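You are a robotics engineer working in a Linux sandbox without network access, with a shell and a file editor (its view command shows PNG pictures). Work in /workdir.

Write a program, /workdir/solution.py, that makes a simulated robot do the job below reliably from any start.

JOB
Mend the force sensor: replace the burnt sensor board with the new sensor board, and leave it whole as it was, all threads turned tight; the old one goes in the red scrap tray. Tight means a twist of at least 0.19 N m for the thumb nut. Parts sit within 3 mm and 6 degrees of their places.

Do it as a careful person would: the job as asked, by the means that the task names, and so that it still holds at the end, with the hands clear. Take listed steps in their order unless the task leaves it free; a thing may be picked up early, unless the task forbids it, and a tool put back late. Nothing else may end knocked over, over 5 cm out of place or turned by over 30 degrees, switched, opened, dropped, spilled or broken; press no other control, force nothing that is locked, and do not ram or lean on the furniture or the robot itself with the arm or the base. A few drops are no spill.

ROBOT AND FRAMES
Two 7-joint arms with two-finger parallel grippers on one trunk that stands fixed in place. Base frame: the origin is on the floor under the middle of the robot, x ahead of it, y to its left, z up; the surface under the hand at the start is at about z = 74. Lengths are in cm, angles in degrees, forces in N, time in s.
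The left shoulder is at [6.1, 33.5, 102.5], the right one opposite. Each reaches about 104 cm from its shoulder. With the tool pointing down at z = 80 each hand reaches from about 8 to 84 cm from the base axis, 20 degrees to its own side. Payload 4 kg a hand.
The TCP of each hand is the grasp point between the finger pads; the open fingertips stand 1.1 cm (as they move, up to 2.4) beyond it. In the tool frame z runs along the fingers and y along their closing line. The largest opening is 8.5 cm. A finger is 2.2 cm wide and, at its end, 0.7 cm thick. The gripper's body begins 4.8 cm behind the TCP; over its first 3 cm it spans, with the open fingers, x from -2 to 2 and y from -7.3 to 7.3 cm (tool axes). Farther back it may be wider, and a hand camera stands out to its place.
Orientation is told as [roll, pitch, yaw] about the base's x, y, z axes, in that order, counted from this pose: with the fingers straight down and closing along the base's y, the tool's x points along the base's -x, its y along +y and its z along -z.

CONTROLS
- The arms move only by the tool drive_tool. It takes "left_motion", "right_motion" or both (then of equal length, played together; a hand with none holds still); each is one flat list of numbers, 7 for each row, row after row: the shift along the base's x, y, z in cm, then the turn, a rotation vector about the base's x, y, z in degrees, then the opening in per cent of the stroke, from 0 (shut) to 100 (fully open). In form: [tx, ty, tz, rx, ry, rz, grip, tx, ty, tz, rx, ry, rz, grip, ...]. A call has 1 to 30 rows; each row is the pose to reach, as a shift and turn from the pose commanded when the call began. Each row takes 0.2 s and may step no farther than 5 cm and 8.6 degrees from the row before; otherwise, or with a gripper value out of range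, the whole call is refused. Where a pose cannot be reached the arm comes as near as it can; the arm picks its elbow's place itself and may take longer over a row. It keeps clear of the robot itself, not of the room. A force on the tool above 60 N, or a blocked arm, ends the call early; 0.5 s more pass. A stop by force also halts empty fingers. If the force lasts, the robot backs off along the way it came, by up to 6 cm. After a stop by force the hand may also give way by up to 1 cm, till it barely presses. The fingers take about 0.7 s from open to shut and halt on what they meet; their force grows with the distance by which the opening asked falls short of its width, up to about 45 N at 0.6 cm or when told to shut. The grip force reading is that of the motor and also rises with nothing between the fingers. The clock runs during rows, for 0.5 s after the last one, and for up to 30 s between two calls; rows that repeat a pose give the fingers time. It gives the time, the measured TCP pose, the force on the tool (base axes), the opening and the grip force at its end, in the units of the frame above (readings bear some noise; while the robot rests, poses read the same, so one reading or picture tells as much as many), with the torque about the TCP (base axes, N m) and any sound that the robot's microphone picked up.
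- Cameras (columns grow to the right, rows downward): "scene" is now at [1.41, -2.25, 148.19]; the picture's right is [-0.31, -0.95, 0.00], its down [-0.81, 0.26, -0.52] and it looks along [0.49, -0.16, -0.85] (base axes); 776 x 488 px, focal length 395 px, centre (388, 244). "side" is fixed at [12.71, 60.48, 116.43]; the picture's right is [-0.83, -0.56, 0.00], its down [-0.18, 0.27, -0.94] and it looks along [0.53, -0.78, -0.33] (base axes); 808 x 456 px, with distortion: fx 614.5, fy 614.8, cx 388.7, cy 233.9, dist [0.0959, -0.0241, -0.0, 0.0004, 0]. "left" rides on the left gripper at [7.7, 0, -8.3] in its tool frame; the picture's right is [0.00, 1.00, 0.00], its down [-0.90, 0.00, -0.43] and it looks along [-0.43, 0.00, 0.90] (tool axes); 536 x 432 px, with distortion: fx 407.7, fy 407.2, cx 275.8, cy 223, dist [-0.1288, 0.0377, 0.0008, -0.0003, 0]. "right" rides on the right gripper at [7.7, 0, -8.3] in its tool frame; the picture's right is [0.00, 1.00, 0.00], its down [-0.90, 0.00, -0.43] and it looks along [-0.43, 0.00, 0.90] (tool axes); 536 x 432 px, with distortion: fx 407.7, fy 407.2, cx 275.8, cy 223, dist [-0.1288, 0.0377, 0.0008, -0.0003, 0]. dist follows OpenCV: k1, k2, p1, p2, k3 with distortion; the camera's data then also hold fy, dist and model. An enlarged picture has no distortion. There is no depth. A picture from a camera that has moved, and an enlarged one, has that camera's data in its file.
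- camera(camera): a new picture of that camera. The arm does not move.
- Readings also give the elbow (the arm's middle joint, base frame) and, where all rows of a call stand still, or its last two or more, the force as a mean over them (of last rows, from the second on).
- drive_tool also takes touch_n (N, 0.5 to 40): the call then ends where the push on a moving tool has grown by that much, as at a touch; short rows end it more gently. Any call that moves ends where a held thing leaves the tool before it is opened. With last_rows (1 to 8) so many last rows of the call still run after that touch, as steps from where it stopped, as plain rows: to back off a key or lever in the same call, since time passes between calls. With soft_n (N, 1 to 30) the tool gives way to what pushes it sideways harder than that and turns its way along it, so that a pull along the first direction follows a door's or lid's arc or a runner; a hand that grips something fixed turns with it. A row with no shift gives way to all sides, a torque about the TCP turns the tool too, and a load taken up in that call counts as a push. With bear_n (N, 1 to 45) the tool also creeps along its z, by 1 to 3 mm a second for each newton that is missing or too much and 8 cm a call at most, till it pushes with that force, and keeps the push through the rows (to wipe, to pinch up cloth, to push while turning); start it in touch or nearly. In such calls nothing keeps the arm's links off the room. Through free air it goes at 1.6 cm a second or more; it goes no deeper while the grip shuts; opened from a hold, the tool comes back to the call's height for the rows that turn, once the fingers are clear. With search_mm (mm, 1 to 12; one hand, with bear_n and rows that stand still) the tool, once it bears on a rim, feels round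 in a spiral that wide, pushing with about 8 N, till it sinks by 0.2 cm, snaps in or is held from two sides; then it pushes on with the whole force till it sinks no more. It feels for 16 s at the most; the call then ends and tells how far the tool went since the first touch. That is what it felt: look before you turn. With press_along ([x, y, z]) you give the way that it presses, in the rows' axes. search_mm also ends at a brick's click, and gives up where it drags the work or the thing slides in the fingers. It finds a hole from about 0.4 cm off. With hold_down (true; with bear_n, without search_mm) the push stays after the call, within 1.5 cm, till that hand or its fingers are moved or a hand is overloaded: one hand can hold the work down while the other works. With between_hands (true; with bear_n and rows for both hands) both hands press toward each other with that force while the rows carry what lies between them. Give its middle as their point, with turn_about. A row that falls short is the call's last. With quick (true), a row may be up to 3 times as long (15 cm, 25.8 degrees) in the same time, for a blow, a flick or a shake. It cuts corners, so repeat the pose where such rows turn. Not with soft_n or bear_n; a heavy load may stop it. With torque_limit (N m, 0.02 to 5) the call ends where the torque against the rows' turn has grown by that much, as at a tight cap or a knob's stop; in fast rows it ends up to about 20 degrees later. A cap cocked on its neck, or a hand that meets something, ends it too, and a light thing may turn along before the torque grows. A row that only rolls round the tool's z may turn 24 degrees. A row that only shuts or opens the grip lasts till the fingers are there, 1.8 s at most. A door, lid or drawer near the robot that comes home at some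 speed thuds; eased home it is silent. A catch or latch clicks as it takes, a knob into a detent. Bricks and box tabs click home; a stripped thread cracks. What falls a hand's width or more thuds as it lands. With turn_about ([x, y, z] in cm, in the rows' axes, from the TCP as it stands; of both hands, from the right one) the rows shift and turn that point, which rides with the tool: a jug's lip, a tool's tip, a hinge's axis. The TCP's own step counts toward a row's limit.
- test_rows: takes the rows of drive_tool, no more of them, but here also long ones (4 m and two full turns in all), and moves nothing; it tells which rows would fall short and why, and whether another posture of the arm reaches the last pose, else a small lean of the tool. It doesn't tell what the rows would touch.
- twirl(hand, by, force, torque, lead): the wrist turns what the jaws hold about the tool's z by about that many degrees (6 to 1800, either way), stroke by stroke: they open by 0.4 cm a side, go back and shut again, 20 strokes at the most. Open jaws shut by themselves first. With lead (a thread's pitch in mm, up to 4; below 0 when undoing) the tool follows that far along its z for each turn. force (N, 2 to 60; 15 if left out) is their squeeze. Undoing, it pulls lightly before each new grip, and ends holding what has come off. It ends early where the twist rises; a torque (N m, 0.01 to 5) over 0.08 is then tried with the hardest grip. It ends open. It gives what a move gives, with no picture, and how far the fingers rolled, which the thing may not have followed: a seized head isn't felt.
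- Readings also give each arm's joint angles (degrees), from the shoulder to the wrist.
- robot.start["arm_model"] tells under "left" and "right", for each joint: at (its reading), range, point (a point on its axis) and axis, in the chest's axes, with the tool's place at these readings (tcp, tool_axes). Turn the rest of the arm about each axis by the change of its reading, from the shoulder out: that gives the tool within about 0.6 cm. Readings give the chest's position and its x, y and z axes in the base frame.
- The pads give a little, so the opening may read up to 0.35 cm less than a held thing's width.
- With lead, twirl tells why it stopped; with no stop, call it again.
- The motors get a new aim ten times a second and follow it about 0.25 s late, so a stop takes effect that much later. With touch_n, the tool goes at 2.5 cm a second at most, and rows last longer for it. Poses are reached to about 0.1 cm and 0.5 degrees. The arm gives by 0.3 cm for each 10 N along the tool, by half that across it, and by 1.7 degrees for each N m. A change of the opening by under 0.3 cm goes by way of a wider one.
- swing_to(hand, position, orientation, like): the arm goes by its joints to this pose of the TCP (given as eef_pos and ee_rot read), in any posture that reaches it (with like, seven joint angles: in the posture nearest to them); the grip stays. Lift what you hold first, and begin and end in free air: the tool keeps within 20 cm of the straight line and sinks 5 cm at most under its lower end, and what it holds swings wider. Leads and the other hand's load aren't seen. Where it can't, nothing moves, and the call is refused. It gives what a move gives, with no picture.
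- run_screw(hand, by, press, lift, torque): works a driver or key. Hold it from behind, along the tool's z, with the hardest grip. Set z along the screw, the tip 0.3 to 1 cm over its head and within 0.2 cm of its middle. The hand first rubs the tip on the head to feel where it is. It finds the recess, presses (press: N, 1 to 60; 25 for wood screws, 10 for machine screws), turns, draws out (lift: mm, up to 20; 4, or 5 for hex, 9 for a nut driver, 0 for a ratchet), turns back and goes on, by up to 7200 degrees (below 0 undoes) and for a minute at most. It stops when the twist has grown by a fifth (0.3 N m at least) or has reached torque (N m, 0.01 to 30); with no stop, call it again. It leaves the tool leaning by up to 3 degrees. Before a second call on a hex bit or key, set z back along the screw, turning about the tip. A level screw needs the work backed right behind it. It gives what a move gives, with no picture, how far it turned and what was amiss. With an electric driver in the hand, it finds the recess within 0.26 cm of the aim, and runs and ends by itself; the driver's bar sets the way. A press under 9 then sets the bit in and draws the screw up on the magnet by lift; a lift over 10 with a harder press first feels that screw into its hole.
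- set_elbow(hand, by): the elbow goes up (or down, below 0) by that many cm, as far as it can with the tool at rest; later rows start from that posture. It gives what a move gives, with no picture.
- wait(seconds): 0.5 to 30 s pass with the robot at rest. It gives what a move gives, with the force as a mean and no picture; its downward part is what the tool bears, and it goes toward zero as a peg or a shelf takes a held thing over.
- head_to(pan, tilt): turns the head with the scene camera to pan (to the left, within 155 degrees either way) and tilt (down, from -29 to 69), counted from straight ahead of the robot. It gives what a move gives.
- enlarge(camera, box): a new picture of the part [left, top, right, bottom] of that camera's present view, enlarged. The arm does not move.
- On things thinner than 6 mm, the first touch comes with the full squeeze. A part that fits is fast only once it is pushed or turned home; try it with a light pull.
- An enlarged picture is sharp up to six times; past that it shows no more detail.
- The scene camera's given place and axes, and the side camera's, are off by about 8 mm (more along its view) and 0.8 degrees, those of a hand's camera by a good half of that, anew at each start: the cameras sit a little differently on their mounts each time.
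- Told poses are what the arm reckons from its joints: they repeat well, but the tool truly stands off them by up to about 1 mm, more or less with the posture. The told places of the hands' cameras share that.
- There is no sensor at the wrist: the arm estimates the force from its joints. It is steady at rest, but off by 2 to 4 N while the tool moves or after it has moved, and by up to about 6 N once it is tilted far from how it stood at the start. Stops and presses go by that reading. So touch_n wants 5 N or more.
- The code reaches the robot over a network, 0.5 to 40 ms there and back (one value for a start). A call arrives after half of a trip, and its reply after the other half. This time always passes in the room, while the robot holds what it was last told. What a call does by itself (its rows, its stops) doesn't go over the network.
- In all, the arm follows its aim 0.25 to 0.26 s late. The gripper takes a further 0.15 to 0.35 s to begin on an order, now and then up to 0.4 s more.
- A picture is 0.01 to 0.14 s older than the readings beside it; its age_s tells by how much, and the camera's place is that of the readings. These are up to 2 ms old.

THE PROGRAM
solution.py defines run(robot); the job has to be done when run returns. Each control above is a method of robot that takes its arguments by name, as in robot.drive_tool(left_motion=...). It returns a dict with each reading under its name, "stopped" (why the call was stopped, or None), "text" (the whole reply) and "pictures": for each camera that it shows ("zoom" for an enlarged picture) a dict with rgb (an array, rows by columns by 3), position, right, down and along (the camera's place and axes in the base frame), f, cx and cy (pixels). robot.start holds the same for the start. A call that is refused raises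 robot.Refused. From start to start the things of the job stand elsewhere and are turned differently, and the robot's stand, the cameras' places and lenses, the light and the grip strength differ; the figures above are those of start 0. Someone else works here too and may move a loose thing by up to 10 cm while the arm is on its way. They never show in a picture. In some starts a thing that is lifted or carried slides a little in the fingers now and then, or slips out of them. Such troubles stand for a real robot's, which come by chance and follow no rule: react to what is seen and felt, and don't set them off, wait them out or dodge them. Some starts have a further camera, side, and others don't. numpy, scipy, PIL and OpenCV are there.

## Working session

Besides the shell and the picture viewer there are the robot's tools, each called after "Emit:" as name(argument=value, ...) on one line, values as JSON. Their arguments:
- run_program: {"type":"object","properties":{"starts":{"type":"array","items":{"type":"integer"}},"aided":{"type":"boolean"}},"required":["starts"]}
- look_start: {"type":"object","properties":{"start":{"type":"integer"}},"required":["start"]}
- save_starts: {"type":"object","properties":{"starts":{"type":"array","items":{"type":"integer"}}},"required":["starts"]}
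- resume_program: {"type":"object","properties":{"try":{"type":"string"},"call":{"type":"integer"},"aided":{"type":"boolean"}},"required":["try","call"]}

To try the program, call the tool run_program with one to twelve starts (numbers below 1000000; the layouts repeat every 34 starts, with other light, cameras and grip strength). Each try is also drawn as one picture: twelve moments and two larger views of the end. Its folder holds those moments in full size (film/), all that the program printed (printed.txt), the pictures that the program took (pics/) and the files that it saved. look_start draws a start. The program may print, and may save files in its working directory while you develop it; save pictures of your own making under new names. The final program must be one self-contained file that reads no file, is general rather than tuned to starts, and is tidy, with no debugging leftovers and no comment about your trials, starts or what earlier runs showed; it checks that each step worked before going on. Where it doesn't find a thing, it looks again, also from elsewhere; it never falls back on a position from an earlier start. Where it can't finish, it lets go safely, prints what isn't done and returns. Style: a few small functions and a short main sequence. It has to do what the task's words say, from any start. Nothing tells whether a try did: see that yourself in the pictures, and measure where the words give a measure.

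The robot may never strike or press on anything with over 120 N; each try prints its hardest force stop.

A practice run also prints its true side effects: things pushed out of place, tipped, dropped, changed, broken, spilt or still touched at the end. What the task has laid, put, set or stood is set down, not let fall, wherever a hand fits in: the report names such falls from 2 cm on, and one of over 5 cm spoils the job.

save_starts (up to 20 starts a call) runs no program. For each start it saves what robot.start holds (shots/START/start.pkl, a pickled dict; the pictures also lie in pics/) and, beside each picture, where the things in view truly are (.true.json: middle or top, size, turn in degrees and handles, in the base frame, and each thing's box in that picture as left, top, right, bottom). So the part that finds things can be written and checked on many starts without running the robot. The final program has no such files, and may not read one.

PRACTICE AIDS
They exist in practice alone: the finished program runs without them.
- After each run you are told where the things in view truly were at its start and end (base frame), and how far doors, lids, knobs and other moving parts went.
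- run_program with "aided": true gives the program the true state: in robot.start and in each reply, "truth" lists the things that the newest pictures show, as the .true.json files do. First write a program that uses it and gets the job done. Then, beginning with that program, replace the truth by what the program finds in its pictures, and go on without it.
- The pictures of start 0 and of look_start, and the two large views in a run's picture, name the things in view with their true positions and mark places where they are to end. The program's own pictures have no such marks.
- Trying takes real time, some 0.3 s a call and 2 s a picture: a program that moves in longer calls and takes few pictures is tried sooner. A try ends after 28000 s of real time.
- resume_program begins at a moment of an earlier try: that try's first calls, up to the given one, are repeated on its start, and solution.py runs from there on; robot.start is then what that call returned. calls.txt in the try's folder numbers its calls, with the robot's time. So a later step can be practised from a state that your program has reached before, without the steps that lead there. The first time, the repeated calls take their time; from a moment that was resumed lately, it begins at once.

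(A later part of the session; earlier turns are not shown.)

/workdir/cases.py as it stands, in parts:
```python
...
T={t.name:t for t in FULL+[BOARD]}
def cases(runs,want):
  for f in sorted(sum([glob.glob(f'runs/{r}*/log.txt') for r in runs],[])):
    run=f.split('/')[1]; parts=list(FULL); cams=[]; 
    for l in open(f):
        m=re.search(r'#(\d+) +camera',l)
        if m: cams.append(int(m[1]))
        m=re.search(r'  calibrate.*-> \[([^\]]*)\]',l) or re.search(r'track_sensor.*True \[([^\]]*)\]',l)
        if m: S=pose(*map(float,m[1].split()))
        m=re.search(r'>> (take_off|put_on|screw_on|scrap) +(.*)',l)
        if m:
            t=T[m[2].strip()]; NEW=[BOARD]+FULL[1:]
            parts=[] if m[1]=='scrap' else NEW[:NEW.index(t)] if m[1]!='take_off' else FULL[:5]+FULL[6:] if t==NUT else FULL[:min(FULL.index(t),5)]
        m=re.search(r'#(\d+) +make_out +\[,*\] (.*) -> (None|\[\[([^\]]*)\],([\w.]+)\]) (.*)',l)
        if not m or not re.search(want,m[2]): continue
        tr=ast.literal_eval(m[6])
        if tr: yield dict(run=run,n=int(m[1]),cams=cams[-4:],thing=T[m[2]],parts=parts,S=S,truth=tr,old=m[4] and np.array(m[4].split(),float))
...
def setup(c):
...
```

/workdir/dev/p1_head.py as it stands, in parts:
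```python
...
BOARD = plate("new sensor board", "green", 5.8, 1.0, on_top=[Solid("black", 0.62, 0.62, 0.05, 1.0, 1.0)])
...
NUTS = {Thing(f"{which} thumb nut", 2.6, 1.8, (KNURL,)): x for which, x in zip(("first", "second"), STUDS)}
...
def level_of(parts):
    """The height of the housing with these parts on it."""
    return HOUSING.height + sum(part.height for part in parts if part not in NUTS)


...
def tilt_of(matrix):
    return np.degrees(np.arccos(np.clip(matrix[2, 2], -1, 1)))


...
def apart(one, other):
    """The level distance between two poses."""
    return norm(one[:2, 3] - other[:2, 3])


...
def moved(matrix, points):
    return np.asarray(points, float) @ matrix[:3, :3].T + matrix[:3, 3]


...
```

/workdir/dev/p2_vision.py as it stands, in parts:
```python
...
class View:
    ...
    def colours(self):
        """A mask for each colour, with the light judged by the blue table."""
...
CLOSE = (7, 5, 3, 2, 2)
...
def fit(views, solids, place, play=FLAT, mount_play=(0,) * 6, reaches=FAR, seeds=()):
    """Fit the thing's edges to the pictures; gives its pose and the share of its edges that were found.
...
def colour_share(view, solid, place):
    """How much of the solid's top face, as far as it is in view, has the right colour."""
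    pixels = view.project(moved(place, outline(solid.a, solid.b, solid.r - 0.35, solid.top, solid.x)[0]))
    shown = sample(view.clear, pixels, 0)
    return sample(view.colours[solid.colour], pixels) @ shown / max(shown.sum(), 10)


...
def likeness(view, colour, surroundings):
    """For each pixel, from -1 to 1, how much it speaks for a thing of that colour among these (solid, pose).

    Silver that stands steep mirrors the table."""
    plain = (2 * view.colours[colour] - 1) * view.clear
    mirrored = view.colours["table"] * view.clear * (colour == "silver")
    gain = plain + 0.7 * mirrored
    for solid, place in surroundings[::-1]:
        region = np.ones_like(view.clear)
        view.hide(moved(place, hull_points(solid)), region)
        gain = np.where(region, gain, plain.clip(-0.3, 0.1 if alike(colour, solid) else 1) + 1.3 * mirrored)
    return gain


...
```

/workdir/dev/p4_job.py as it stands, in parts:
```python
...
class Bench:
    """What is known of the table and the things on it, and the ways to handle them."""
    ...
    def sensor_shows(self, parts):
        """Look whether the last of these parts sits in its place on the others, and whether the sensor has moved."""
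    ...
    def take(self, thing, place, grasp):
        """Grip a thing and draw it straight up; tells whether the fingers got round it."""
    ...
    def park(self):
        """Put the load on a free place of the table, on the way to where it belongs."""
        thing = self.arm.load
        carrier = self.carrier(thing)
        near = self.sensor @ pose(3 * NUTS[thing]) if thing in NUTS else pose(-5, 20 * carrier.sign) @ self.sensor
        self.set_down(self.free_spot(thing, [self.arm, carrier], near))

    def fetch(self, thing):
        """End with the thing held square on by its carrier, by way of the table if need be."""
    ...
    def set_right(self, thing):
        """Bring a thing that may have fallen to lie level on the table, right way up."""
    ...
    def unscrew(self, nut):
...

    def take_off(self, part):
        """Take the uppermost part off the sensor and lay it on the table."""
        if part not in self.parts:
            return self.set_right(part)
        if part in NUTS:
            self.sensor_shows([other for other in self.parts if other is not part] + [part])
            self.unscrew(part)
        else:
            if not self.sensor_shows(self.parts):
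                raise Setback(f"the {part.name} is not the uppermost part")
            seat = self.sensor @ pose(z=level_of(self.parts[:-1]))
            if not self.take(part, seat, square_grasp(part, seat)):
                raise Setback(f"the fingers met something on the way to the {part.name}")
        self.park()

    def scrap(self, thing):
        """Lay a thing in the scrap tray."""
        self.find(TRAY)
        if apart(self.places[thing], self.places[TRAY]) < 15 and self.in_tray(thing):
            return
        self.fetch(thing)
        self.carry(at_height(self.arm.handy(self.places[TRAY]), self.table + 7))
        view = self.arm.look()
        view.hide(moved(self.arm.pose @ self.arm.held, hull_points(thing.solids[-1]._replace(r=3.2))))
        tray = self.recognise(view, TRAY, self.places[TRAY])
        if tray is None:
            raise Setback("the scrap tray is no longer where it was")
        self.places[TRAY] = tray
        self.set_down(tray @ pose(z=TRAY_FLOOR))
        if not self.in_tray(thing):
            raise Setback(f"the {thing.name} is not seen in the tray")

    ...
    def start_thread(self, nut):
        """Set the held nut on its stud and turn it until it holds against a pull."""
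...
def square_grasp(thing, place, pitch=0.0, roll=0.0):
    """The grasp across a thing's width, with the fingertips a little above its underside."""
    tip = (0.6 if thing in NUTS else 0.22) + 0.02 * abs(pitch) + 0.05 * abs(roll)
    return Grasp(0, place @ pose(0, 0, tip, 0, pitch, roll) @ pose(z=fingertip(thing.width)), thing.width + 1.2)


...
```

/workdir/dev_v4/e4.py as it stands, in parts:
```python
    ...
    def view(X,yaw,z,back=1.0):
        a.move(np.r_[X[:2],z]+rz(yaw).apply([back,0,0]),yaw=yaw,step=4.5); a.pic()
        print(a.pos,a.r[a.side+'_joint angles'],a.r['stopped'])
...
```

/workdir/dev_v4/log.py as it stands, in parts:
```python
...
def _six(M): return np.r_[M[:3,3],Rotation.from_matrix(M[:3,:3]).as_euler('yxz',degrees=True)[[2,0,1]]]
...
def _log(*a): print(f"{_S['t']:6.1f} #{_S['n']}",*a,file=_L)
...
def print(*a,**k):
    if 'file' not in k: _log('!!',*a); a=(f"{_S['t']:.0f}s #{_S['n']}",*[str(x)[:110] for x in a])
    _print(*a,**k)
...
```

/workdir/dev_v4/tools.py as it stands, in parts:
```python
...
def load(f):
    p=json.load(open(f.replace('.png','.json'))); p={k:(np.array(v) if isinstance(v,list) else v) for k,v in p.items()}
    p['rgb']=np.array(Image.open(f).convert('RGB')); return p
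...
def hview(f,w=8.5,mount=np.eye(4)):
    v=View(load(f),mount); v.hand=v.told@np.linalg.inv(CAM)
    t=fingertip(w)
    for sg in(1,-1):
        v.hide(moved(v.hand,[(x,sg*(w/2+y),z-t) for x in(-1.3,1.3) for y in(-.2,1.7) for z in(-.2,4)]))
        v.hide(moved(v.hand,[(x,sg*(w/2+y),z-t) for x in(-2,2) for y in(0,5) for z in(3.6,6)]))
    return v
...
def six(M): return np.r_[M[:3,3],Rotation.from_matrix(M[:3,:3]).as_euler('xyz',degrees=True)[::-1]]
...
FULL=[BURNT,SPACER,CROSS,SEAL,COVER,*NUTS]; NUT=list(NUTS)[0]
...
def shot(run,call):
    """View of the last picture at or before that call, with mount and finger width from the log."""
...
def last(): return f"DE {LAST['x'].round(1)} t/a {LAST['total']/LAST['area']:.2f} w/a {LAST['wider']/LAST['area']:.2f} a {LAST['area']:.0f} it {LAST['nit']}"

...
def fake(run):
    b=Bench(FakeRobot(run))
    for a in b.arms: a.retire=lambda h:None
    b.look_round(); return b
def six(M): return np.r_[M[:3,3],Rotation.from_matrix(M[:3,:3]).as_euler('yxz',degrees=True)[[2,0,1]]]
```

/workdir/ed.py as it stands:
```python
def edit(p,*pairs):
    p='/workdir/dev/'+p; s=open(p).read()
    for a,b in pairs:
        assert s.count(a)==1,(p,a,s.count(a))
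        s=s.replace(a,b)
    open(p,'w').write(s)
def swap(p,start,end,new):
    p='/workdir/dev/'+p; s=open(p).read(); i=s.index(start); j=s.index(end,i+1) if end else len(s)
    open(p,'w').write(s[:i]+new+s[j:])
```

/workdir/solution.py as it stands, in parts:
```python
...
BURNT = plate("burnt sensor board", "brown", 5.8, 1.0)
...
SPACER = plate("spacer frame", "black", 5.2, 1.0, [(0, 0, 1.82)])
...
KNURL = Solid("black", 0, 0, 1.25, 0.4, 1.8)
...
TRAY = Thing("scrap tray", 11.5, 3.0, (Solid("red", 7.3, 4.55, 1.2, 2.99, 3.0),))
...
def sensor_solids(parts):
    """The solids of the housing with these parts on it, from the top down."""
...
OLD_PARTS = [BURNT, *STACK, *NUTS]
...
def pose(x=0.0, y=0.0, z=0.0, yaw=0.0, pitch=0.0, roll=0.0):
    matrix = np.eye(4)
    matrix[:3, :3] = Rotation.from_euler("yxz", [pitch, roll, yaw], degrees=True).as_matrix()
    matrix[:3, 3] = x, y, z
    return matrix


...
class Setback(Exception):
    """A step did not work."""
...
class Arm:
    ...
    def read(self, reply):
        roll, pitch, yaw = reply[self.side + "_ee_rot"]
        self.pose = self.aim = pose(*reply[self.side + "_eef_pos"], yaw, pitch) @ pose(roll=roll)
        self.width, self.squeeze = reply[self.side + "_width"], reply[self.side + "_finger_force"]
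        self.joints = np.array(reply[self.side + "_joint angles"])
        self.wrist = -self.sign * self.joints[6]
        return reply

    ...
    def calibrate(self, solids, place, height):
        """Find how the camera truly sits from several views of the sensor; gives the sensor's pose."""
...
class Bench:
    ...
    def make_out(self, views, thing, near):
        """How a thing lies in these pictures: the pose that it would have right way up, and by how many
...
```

View /workdir/v/a.png

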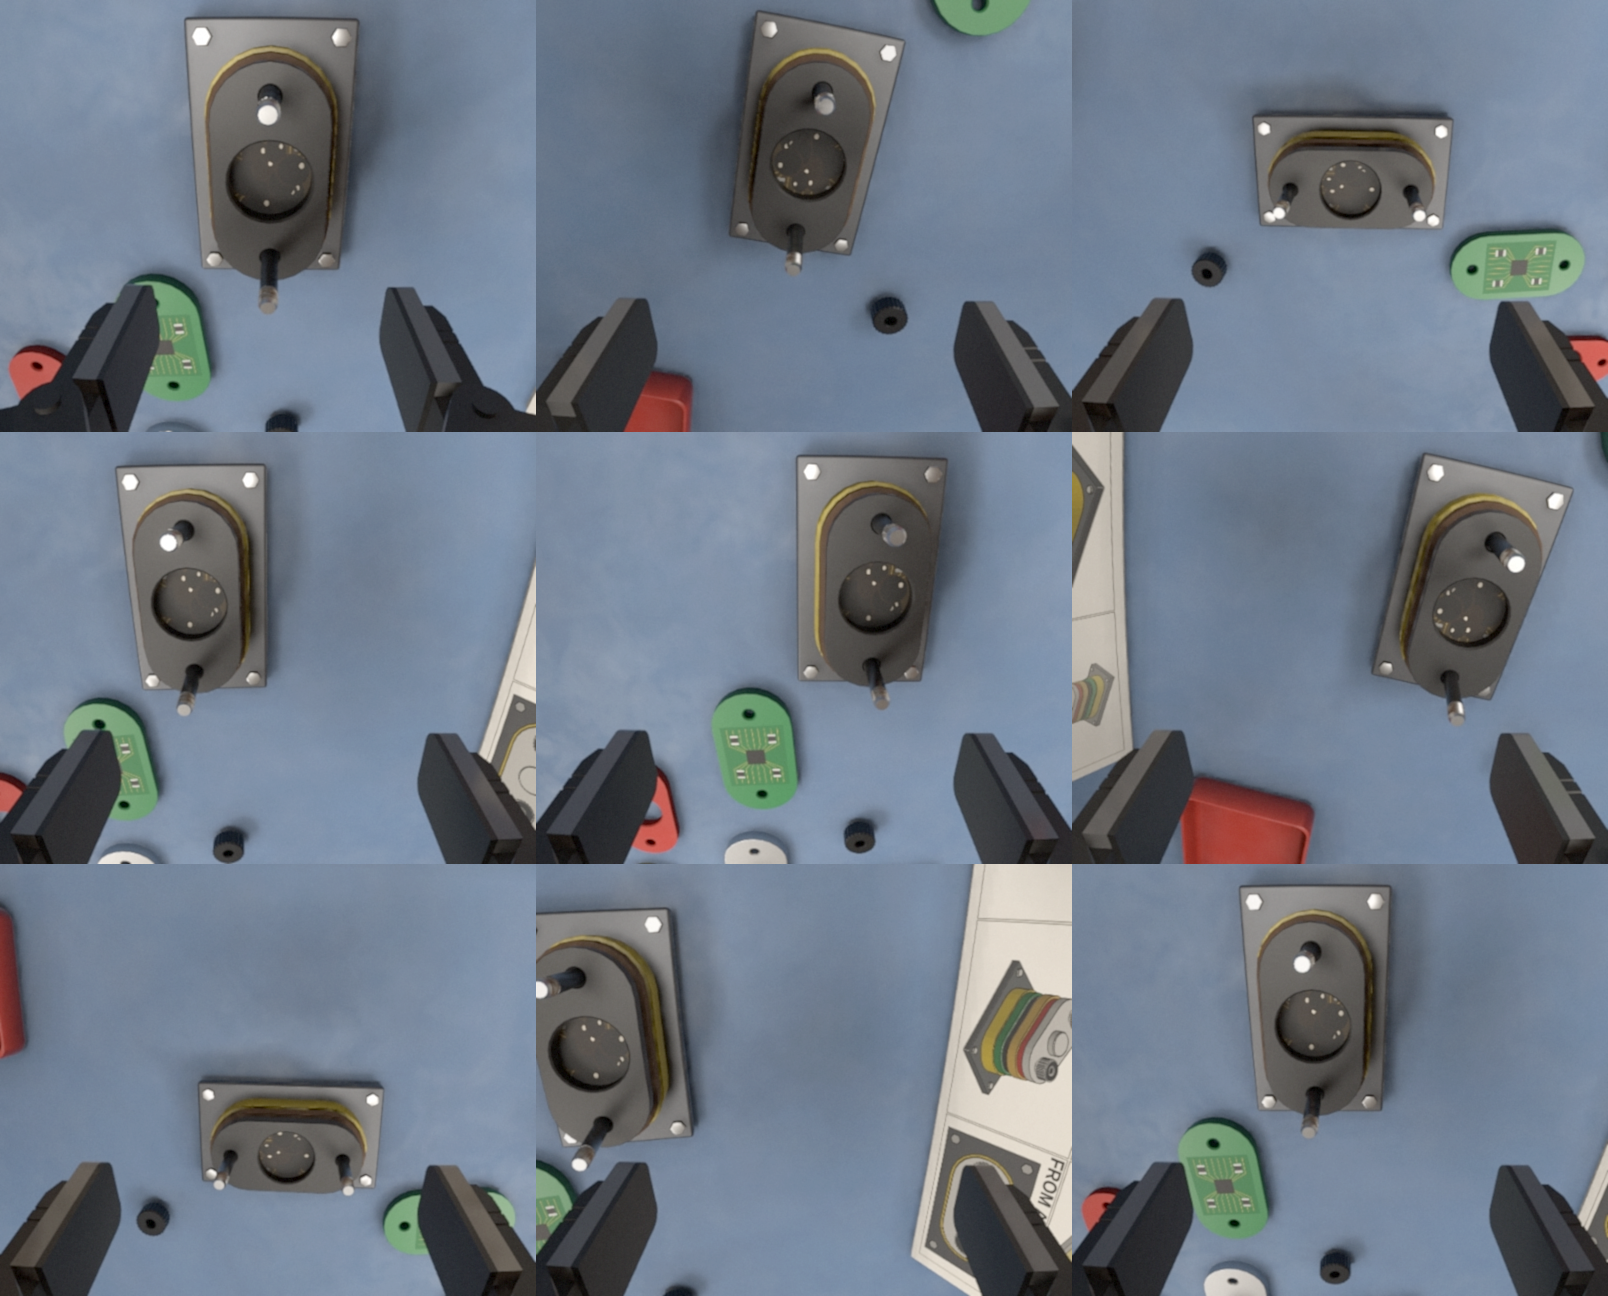

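```bash
cd /workdir && cat > t8.py <<'E'
exec(open('dev/tools.py').read())
run='029_start47'
fs=sorted(glob.glob(f'runs/{run}/pics/*.png'),key=lambda f:int(f.split('/')[-1].split('_')[0]))
b=fake(run); b.sensor=pose(69.5,-5,74,-90); b.table=74.; 
cal=[hview(f'runs/{run}/pics/{n:03d}_right.png') for n in (42,45,49,52)]
a=b.arms[0]; a.survey=lambda *x:cal
b.sensor=a.calibrate(sensor_solids(OLD_PARTS),b.sensor,0); print(six(b.sensor),six(a.mount))
b.parts=[BURNT]; b.places={TRAY:b.places[TRAY]}
new=alike
def old(colour, solid):
    both = {colour, solid.colour}
    return len(both) == 1 or both == {"silver", "yellow"} or both == {"silver", "black"} and solid.r < 1
for alike in (new,old):
    vs=[hview(f'runs/{run}/pics/{n:03d}_right.png',mount=a.mount) for n in (258,261,264,267)]
    r=b.make_out(vs,SPACER,b.sensor); print(alike.__name__, r and (six(r[0]),r[1]),last())
E
python t8.py; diff <(grep -n -A6 "^def alike" dev_v4/solution.py) <(grep -n -A6 "^def alike" solution.py); grep -l "spacer" runs/0{18,19,27,28}*/log.txt | wc -l; grep -h "make_out.*spacer" runs/0{25,26,27,28}*/log.txt | cut -c1-220
```

```text
[ 69.473  -5.033  74.    -90.084   0.      0.   ] [ 0.149  0.021  0.628 -0.288  0.069 -0.187]
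alike None DE [69.5 -5.  78.4 90.8  0.4 -3.6] t/a 0.08 w/a -0.03 a 51992 it 66
old (array([ 69.476,  -5.044,  78.023, -89.526,   0.   ,   0.   ]), 0) DE [ 69.5  -5.   78.8 -90.7   2.3  13.4] t/a 0.84 w/a 0.75 a 53561 it 47
1,7c1,7
< 251:def alike(colour, solid):
< 252-    """Whether that solid may be taken for something of this colour."""
< 253-    both = {colour, solid.colour}
< 254-    return len(both) == 1 or both == {"silver", "yellow"} or both == {"silver", "black"} and solid.r < 1
< 255-
< 256-
< 257-def visible_edges(view, solids, place):
---
> 255:def alike(colour, solid):
> 256-    """Whether that solid, or the soot on it, may be taken for something of this colour."""
> 257-    both = {colour, solid.colour}
> 258-    return (len(both) == 1 or both == {"silver", "yellow"} or both == {"silver", "black"} and solid.r < 1
> 259-            or (colour, solid.colour) == ("black", "brown"))
> 260-
> 261-
36
 443.4 #207    make_out  [,,,] spacer frame -> [[41.37 12.65 73.96 84.44  0.    0.  ],0] []
 619.8 #331    make_out  [,,,] spacer frame -> [[ 49.98 -41.32  74.93 -38.34   9.35  -1.88],0] [([50.0, -41.3, 75.4], 142.0, 10)]
 658.1 #356    make_out  [,,,] spacer frame -> [[ 45.36 -52.34  74.02 -90.24   0.     0.  ],0] [([45.3, -52.3, 74.5], 90.0, 0)]
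 854.1 #451    make_out  [,,,] spacer frame -> [[60.92 -5.34 74.82 96.91  0.    0.  ],0] [([60.9, -5.4, 75.4], -83.0, 180)]
 889.6 #475    make_out  [,,,] spacer frame -> [[ 50.19 -12.74  73.92  90.58   0.     0.  ],0] [([50.1, -12.7, 74.5], -89.0, 180)]
 933.8 #526    make_out  [,,,] spacer frame -> [[59.14 10.07 74.92 50.53 -7.6  -9.33],0] [([59.0, 10.0, 75.4], -128.0, 13)]
 970.4 #550    make_out  [,,,] spacer frame -> [[60.56 42.67 73.99 88.62  0.    0.  ],0] [([60.5, 42.7, 74.5], -91.0, 0)]
```

```bash
cd /workdir && cat > t9.py <<'E'
exec(open('cases.py').read())
from multiprocessing import Pool
new=alike
def old(colour, solid):
    both = {colour, solid.colour}
    return len(both) == 1 or both == {"silver", "yellow"} or both == {"silver", "black"} and solid.r < 1
_pl=Bench.plate_lies
def pl(s,*a):
    r=_pl(s,*a); LAST['share']=r[0]; return r
Bench.plate_lies=pl
def job(c):
    global alike
    b,vs,near,tr=setup(c); out=[]
    for alike in (old,new):
      for nr in (near,b.sensor):
        LAST['share']=0
        r=b.make_out(vs,c['thing'],nr)
        out.append('None' if r is None else f'{norm(moved(r[0],(0,0,.5))-tr[0]):.1f} {tilt_of(r[0]):.0f}')
        out[-1]+=f" ({LAST['total']/LAST['area']:.2f} s{LAST['share']:.2f} e{norm(LAST['x'][:3]-tr[0]):.1f})"
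    return c['run'][1:3]+c['run'][9:],c['n'],tr[2],(np.array(tr[0])-b.sensor[:3,3]).round(0),' | '.join(out)
cs=[c for c in cases(['01','02'],'spacer') if BURNT in c['parts']]
print(len(cs))
for r in Pool(2).map(job,cs): print(*r)
E
timeout 550 python t9.py
```

```text
8
1921 317 23 [-7.  0.  2.] 0.2 24 (0.89 s0.80 e0.4) | 0.2 24 (0.89 s0.80 e0.4) | 0.2 24 (0.89 s0.80 e0.4) | 0.2 24 (0.89 s0.80 e0.4)
1921 332 21 [-7.  0.  2.] 0.2 16 (0.89 s0.82 e0.4) | 0.2 16 (0.89 s0.82 e0.4) | 0.2 17 (0.89 s0.83 e0.4) | 0.2 17 (0.89 s0.83 e0.4)
1921 347 17 [-6.  0.  1.] 0.2 14 (0.77 s0.85 e0.2) | 0.2 14 (0.77 s0.85 e0.2) | 0.2 13 (0.76 s0.86 e0.2) | 0.2 13 (0.76 s0.86 e0.2)
1921 362 14 [-5.  1.  1.] 0.2 11 (0.73 s0.85 e0.3) | 0.2 11 (0.73 s0.85 e0.3) | 0.2 11 (0.69 s0.85 e0.2) | 0.2 11 (0.69 s0.85 e0.2)
1921 377 0 [-4.  1.  1.] 0.1 0 (0.71 s0.91 e0.1) | 0.1 0 (0.71 s0.91 e0.1) | 0.1 0 (0.41 s0.91 e0.3) | 0.1 0 (0.41 s0.91 e0.3)
1921 385 0 [-4.  1.  1.] 0.1 0 (0.67 s0.92 e0.2) | 0.1 0 (0.67 s0.92 e0.2) | 0.1 0 (0.47 s0.92 e0.1) | 0.1 0 (0.47 s0.92 e0.1)
2726 331 10 [-15. -26.   1.] 0.1 10 (0.80 s0.87 e0.2) | None (0.05 s0.00 e21.8) | 0.1 10 (0.80 s0.87 e0.2) | None (0.05 s0.00 e21.8)
2726 356 0 [-19. -37.   0.] 0.1 0 (0.89 s0.92 e0.1) | None (0.79 s0.00 e31.8) | 0.1 0 (0.89 s0.92 e0.1) | None (0.79 s0.00 e31.8)
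```

```bash
cd /workdir && grep -n "sensor_shows\|>> " runs/026_start36/log.txt | cut -c1-170 | head -40; cat dev/log.py | head -80
```

```text
1:   0.0 #0 >> look_round 
11:  12.1 #6 >> measure_up 
98:  77.6 #34 >> take_off  first thumb nut
105:  85.8 #36    sensor_shows  [burnt sensor board,spacer frame,measuring cross,dust seal] -> True 
106:  85.8 #36 >> unscrew  first thumb nut
171: 222.9 #91 >> park 
172: 222.9 #91 >> set_down  [ 61.2    6.4   73.99 -90.11   0.     0.  ]
178: 232.6 #96 >> take_off  second thumb nut
185: 234.7 #98    sensor_shows  [burnt sensor board,spacer frame,measuring cross,dust seal] -> True 
186: 234.7 #98 >> unscrew  second thumb nut
251: 363.8 #153 >> park 
252: 363.8 #153 >> set_down  [ 70.5  -21.5   73.99 -89.68   0.     0.  ]
258: 373.3 #158 >> take_off  tool plate
265: 375.2 #160    sensor_shows  [burnt sensor board,spacer frame,measuring cross,dust seal] -> True 
266: 375.2 #160 >> take  tool plate [ 69.48  -5.09  81.09 -89.56   0.     0.  ] G(0.0 [ 69.48  -5.09  83.3  -89.56   0.     0.  ] 6.8)
271: 382.0 #164 >> park 
272: 382.0 #164 >> set_down  [ 64.5  -29.    73.99 -89.56   0.     0.  ]
278: 391.4 #169 >> take_off  dust seal
285: 394.5 #171    sensor_shows  [burnt sensor board,spacer frame,measuring cross,dust seal] -> True 
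286: 394.5 #171 >> take  dust seal [ 69.46  -5.08  80.19 -89.71   0.     0.  ] G(0.0 [ 69.46  -5.08  82.47 -89.71   0.     0.  ] 6.4)
291: 402.1 #175 >> park 
292: 402.1 #175 >> set_down  [ 53.7  -26.3   73.99 -89.71   0.     0.  ]
298: 411.8 #180 >> take_off  measuring cross
305: 414.3 #182    sensor_shows  [burnt sensor board,spacer frame,measuring cross] -> True 
306: 414.3 #182 >> take  measuring cross [ 69.43  -5.09  78.99 -89.81   0.     0.  ] G(0.0 [ 69.43  -5.09  81.16 -89.81   0.     0.  ] 7.0)
311: 421.6 #186 >> park 
312: 421.6 #186 >> set_down  [ 56.7  -39.2   73.99  90.19   0.     0.  ]
318: 432.6 #191 >> take_off  spacer frame
325: 435.7 #193    sensor_shows  [burnt sensor board,spacer frame] -> True 
326: 435.7 #193 >> take  spacer frame [ 69.48  -5.1   77.99 -89.42   0.     0.  ] G(0.0 [ 69.48  -5.1   80.27 -89.42   0.     0.  ] 6.4)
331: 443.8 #197 >> park 
332: 443.8 #197 >> set_down  [ 50.1  -13.4   73.99 -89.42   0.     0.  ]
338: 453.2 #202 >> take_off  burnt sensor board
345: 455.5 #204    sensor_shows  [burnt sensor board] -> True 
346: 455.5 #204 >> take  burnt sensor board [ 69.47  -5.05  76.99 -89.6    0.     0.  ] G(0.0 [ 69.47  -5.05  79.16 -89.6    0.     0.  ] 7.0)
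351: 463.6 #208 >> park 
352: 463.6 #208 >> set_down  [ 55.2   13.9   73.99 -89.6    0.     0.  ]
358: 473.5 #213 >> scrap  burnt sensor board
367: 486.1 #217 >> fetch  burnt sensor board
368: 486.1 #217 >> pick  burnt sensor board


# ---- DEV LOGGING
import time as _time
_L=open('log.txt','w',buffering=1); _S={'t':0,'n':0,'truth':None}
np.set_printoptions(precision=2,suppress=True,linewidth=200)
def _six(M): return np.r_[M[:3,3],Rotation.from_matrix(M[:3,:3]).as_euler('yxz',degrees=True)[[2,0,1]]]
def _f(v):
    if isinstance(v,np.ndarray) and v.shape==(4,4): return str(_six(v))
    if isinstance(v,Thing): return v.name
    if isinstance(v,Grasp): return f'G({v.cost:.1f} {_six(v.hand)} {v.opening:.1f})'
    if isinstance(v,Solid): return 's'
    if isinstance(v,(list,tuple)): return '['+','.join(_f(x) for x in v[:4])+']'
    if isinstance(v,(float,np.floating)): return f'{v:.2f}'
    if isinstance(v,Arm): return v.side
    if isinstance(v,(View,Bench)): return ''
    return str(v)
def _log(*a): print(f"{_S['t']:6.1f} #{_S['n']}",*a,file=_L)
def _wrap(owner,name,pre=False,extra=None):
    fn=getattr(owner,name) if owner else globals()[name]
    def w(*a,**k):
        if pre: _log('>>',name,*map(_f,a))
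        r=fn(*a,**k)
        if not pre: _log('  ',name,*map(_f,a[:3]),'->',_f(r),extra(*a) if extra else '')
        return r
    if owner: setattr(owner,name,w)
    else: globals()[name]=w
def _tr(name):
    return [(t['centre'],t['yaw'],t['tilt']) for t in _S['truth'] or [] if name[-8:] in t['name'] and 'centre' in t and ('board' not in name or name==t['name'])]
for _n in 'look_round measure_up take_off scrap put_on screw_on recover pick set_down line_up start_thread unscrew push_clear set_right find_fallen tip_over turn_over park fetch'.split(): _wrap(Bench,_n,True)
_wrap(Bench,'recognise',extra=lambda b,v,t,*a:_tr(t.name)); _wrap(Bench,'sensor_shows'); _wrap(Bench,'take',True); _wrap(Bench,'in_tray'); _wrap(Bench,'plan_push'); _wrap(Bench,'track_sensor',extra=lambda b,*a:_six(b.sensor))
_wrap(Bench,'make_out',extra=lambda b,v,t,*a:_tr(t.name)); _wrap(Bench,'feel_table')
_wrap(Arm,'measure_load',extra=lambda a:f'{_six(a.held)} world {_six(a.pose@a.held)} {_tr(a.load.name)}'); _wrap(Arm,'calibrate',extra=lambda a,*_:_six(a.mount)); _wrap(Arm,'pulls_free')
_wrap(None,'fit'); _wrap(None,'colour_share'); _wrap(None,'candidates')
_print=print
def print(*a,**k):
    if 'file' not in k: _log('!!',*a); a=(f"{_S['t']:.0f}s #{_S['n']}",*[str(x)[:110] for x in a])
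    _print(*a,**k)
class _R:
    def __init__(s,r): s.r=r; s.start=r.start; s.Refused=r.Refused
    def __getattr__(s,n):
        def call(**k):
            r=getattr(s.r,n)(**k); _S['n']+=1; _S['t']=r.get('time_s',_S['t'])
            if r.get('truth'): _S['truth']=r['truth']
            h=k.get('hand') or ('left' if 'left_motion' in k else 'right' if 'right_motion' in k else None)
            ex=[l for l in r['text'].split('\n') if not l.startswith(('left_','right_','time_s','chest','head','left joints','right joints'))]
            ex=['TOUCH' if 'as much as was asked' in l else l for l in ex if 'stops so far' not in l]
            if h: _log('     ',n[:5],h[0],len(k.get(h+'_motion',[]))//7,{a:b for a,b in k.items() if 'motion' not in a and a!='hand'} or '',r[h+'_eef_pos'],r[h+'_ee_rot'],'w',r[h+'_width'],r[h+'_finger_force'],'F',r[h+'_force'],'j',[round(r[h+'_joint angles'][i]) for i in(2,3,6)],*ex)
            else: _log('     ',n,k,*(ex if n=='wait' else []))
            return r
        return call
_run=run
def run(robot):
    t=_time.time(); _run(_R(robot)); _print('real',round(_time.time()-t))
```

```bash
cd /workdir && cat > t10.py <<'E'
exec(open('cases.py').read())
from multiprocessing import Pool
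def scases(runs):
  for f in sorted(sum([glob.glob(f'runs/{r}*/log.txt') for r in runs],[])):
    run=f.split('/')[1]
    for l in open(f):
        m=re.search(r'track_sensor.*True \[([^\]]*)\]',l)
        if m: S=pose(*map(float,m[1].split()))
        m=re.search(r'>> (take_off|put_on|screw_on|scrap) +(.*)',l)
        if m: step,t=m[1],T[m[2].strip()]
        m=re.search(r'#(\d+) +sensor_shows.*True',l)
        if m and step in('take_off','put_on') and t not in NUTS:
            L=FULL if step=='take_off' else [BOARD]+FULL[1:]
            yield run,int(m[1]),S,L[:L.index(t)+1],L[L.index(t)+1],step
def job(c):
    run,n,S,parts,nxt,step=c; v=shot(run,n); out=[]
    for ps in (parts,parts+[nxt]):
        part=ps[-1]; seat=S@pose(NUTS.get(part,0),0,level_of(ps[:-1]))
        place, share = fit([v], part.solids, seat, (0.3, 0.3, 0, 3, 0, 0), reaches=CLOSE)
        out.append((step,part.name,ps is parts,colour_share(v, part.solids[-1], seat),share,apart(place,seat)))
    return out
R=sum(Pool(2).map(job,list(scases(['025','026','027','028']))),[])
from collections import defaultdict
D=defaultdict(list)
for r in R: D[r[:3]].append(r[3:])
for k,v in sorted(D.items()):
    v=np.array(v); print(k,len(v),'min',v.min(0).round(2),'max',v.max(0).round(2),'pass',int(((v[:,0]>.5)&(v[:,1]>.5)&(v[:,2]<.25)).sum()))
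E
timeout 550 python t10.py
```

```text
('put_on', 'dust seal', False) 34 min [0.   0.22 0.12] max [0.   0.49 0.3 ] pass 0
('put_on', 'dust seal', True) 33 min [0.96 0.8  0.  ] max [0.96 0.89 0.04] pass 33
('put_on', 'first thumb nut', False) 33 min [0.   0.   0.01] max [0.   0.17 0.13] pass 0
('put_on', 'measuring cross', False) 34 min [0.   0.21 0.06] max [0.07 0.38 0.2 ] pass 0
('put_on', 'measuring cross', True) 34 min [0.96 0.81 0.  ] max [0.97 0.89 0.03] pass 34
('put_on', 'new sensor board', True) 34 min [1.   0.87 0.  ] max [1.   0.96 0.05] pass 34
('put_on', 'spacer frame', False) 34 min [0.   0.25 0.11] max [0.   0.41 0.29] pass 0
('put_on', 'spacer frame', True) 34 min [0.78 0.69 0.  ] max [1.   0.88 0.05] pass 34
('put_on', 'tool plate', False) 33 min [0.   0.38 0.03] max [0.03 0.5  0.13] pass 0
('put_on', 'tool plate', True) 33 min [0.86 0.9  0.  ] max [1.   0.98 0.03] pass 33
('take_off', 'burnt sensor board', True) 34 min [0.97 0.8  0.01] max [1.   0.95 0.05] pass 34
('take_off', 'dust seal', False) 34 min [0.   0.24 0.11] max [0.   0.51 0.32] pass 0
('take_off', 'dust seal', True) 34 min [0.96 0.77 0.  ] max [0.96 0.91 0.05] pass 34
('take_off', 'first thumb nut', False) 35 min [0.   0.   0.01] max [0.   0.25 0.18] pass 0
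('take_off', 'measuring cross', False) 34 min [0.01 0.21 0.12] max [0.12 0.37 0.22] pass 0
('take_off', 'measuring cross', True) 34 min [0.96 0.81 0.  ] max [0.98 0.88 0.02] pass 34
('take_off', 'spacer frame', False) 34 min [0.03 0.3  0.12] max [0.13 0.43 0.25] pass 0
('take_off', 'spacer frame', True) 34 min [0.78 0.7  0.  ] max [1.   0.87 0.04] pass 34
('take_off', 'tool plate', False) 34 min [0.   0.39 0.03] max [0.03 0.52 0.13] pass 0
('take_off', 'tool plate', True) 35 min [0.97 0.88 0.  ] max [1.   0.98 0.03] pass 35
```

```bash
cd /workdir && cat ed.py; cat build.sh; ls dev; cat dev/drop.py; grep -n "alike\|likeness" dev/p*.py
```

```text
def edit(p,*pairs):
    p='/workdir/dev/'+p; s=open(p).read()
    for a,b in pairs:
        assert s.count(a)==1,(p,a,s.count(a))
        s=s.replace(a,b)
    open(p,'w').write(s)
def swap(p,start,end,new):
    p='/workdir/dev/'+p; s=open(p).read(); i=s.index(start); j=s.index(end,i+1) if end else len(s)
    open(p,'w').write(s[:i]+new+s[j:])
#!/bin/bash
cd /workdir; cat dev/p1_head.py dev/p2_vision.py dev/p3_arm.py dev/p4_job.py > solution.py
for f in "$@"; do cat dev/$f.py >> solution.py; done
python3 -m py_compile solution.py && wc -l solution.py
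drop.py
e1.py
e2.py
e3.py
e4.py
e5.py
lib0.py
log.py
m0.pkl
p1_head.py
p2_vision.py
p3_arm.py
p4_job.py
short.py
t1.py
t2.py
t3.py
t4.py
t5.py
t6.py
tools.py


# ---- DEV DROP HARNESS
_D={'rng':None,'seen':set(),'arm':None}
_carry=Bench.carry; _drive=Arm.drive
def _c(b,target):
    t=b.arm.load; key=(t.name,bool(apart(target,b.sensor)<6))
    near=min(apart(target,b.sensor),apart(b.arm.aim,b.sensor))<6
    if near and key not in _D['seen'] and apart(target,b.arm.aim)>3:
        _D['seen'].add(key)
        if _D['rng'].random()<(0.5 if t in NUTS else 0.6 if t in (BOARD,COVER) else 0.25): _D['arm']=b
    try: return _carry(b,target)
    finally: _D['arm']=None
def _d(a,rows,**o):
    b=_D['arm']
    if b and a.load:
        d=np.array([apart(h,b.sensor) for h,_ in rows]); w=np.where((d>1)&(d<10),1,0.06)
        if w.max()==1 or len(rows)<30:
            _D['arm']=None; k=_D['rng'].choice(len(rows),p=w/w.sum())
            _log('DROP',a.load.name,_six(inv(b.sensor)@rows[k][0]))
            _drive(a,rows[:k]+[(h,a.load.width+1.2) for h,_ in (rows+rows[-1:]*4)[k:k+4]])
            return _drive(a,[(a.aim,0)])
    return _drive(a,rows,**o)
Bench.carry=_c; Arm.drive=_d
def _screw(b,nut):
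    if nut not in b.parts:
        b.fetch(nut); b.start_thread(nut)
Bench.screw_on=_screw
_run0=_run
def _run(robot):
    _D['rng']=np.random.default_rng(int(abs(sum(robot.start['left_joint angles']))*100)); _run0(robot)
_p2=print
def print(*a,**k):
    if 'file' not in k and 'slipped' in str(a[-1]): return _log('!!',*a)
    _p2(*a,**k)
dev/p2_vision.py:86:def alike(colour, solid):
dev/p2_vision.py:218:def likeness(view, colour, surroundings):
dev/p2_vision.py:228:        gain = np.where(region, gain, plain.clip(-0.3, 0.1 if alike(colour, solid) else 1) + 1.3 * mirrored)
dev/p4_job.py:97:            if place is self.sensor or alike(thing.solids[-1].colour, solid):
dev/p4_job.py:215:        gains = [likeness(view, body.colour, self.surroundings(thing)) for view in views]
```

```bash
cd /workdir && mkdir -p dev_v5 && cp dev/p*.py solution.py dev_v5/ && cat > e.py <<'E'
from ed import *
swap('p2_vision.py','def alike(','def visible_edges','''def alike(body, solid):
    """Whether that solid may be taken for this body.  The studs look dark, and soot looks like a nut."""
    both = {body.colour, solid.colour}
    return (len(both) == 1 or both == {"silver", "yellow"} or both == {"silver", "black"} and solid.r < 1
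            or body is KNURL and solid.colour == "brown")


''')
edit('p2_vision.py',('def likeness(view, colour, surroundings):','def likeness(view, body, surroundings):'),
('speaks for a thing of that colour among these','speaks for that body among these'),
('plain = (2 * view.colours[colour] - 1)','plain = (2 * view.colours[body.colour] - 1)'),
('(colour == "silver")','(body.colour == "silver")'),('alike(colour, solid) else','alike(body, solid) else'))
edit('p4_job.py',('alike(thing.solids[-1].colour, solid)','alike(thing.solids[-1], solid)'),('likeness(view, body.colour,','likeness(view, body,'))
swap('p4_job.py','    def take_off(','    def scrap(','''    def take_off(self, part):
        """Take the uppermost part off the sensor and lay it on the table."""
        below = [other for other in self.parts if other is not part]
        seated = self.sensor_shows(below + [part])
        seat = self.sensor @ pose(z=level_of(below))
        if part in NUTS and part in self.parts:
            self.unscrew(part)
        elif part in NUTS or not seated:
            self.parts = below
            return self.set_right(part)
        elif not self.take(part, seat, square_grasp(part, seat)):
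            raise Setback(f"the fingers met something on the way to the {part.name}")
        self.park()

''')
E
PYTHONPATH=. python e.py && cat > dev/studs.py <<'E'


# ---- DEV HARNESS: drops on and just above the studs
_D={'rng':None,'seen':set(),'b':None}
_drive=Arm.drive; _init=Bench.__init__
def _i(b,r): _init(b,r); _D['b']=b
Bench.__init__=_i
def _d(a,rows,**o):
    b=_D['b']; rng=_D['rng']
    if a.load and len(rows)>1 and 'bear_n' not in o and apart(rows[0][0],b.sensor)<(5 if a.load in NUTS else 2.5) and (rows[0][0]@a.held)[2,3]<b.table+12:
        key=(a.load.name,apart(b.places[BURNT],b.places[TRAY])<5 if BURNT in b.places else False)
        if key not in _D['seen'] and rng.random()<0.55:
            _D['seen'].add(key)
            ok=[k for k,(h,_) in enumerate(rows) if apart(h,rows[0][0])<2.5]; k=int(rng.choice(ok))
            _p2('DROP',a.load.name,_six(inv(b.sensor)@rows[k][0]@a.held)[:3].round(1))
            _drive(a,rows[:k+1],**o)
            _drive(a,[(a.aim@pose(*rng.normal(0,.08,2)),a.load.width+1.2)]*4)
            return _drive(a,[(a.aim@pose(z=2),a.load.width+1.2),(a.aim@pose(z=3),0),(a.aim@pose(z=3),0),(a.aim@pose(z=3),0),(a.aim@pose(z=3),0)]) or _drive(a,[(a.aim,0)])
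    return _drive(a,rows,**o)
Arm.drive=_d
def _screw(b,nut):
    if nut not in b.parts:
        b.fetch(nut); b.start_thread(nut)
Bench.screw_on=_screw
_run0=_run
def _run(robot):
    _D['rng']=np.random.default_rng(int(abs(sum(robot.start['left_joint angles']))*100)); _run0(robot)
_p2=print
def print(*a,**k):
    if 'file' not in k and 'slipped' in str(a[-1]): return _log('!!',*a)
    _p2(*a,**k)
E
./build.sh log studs
```

```text
1412 solution.py
```

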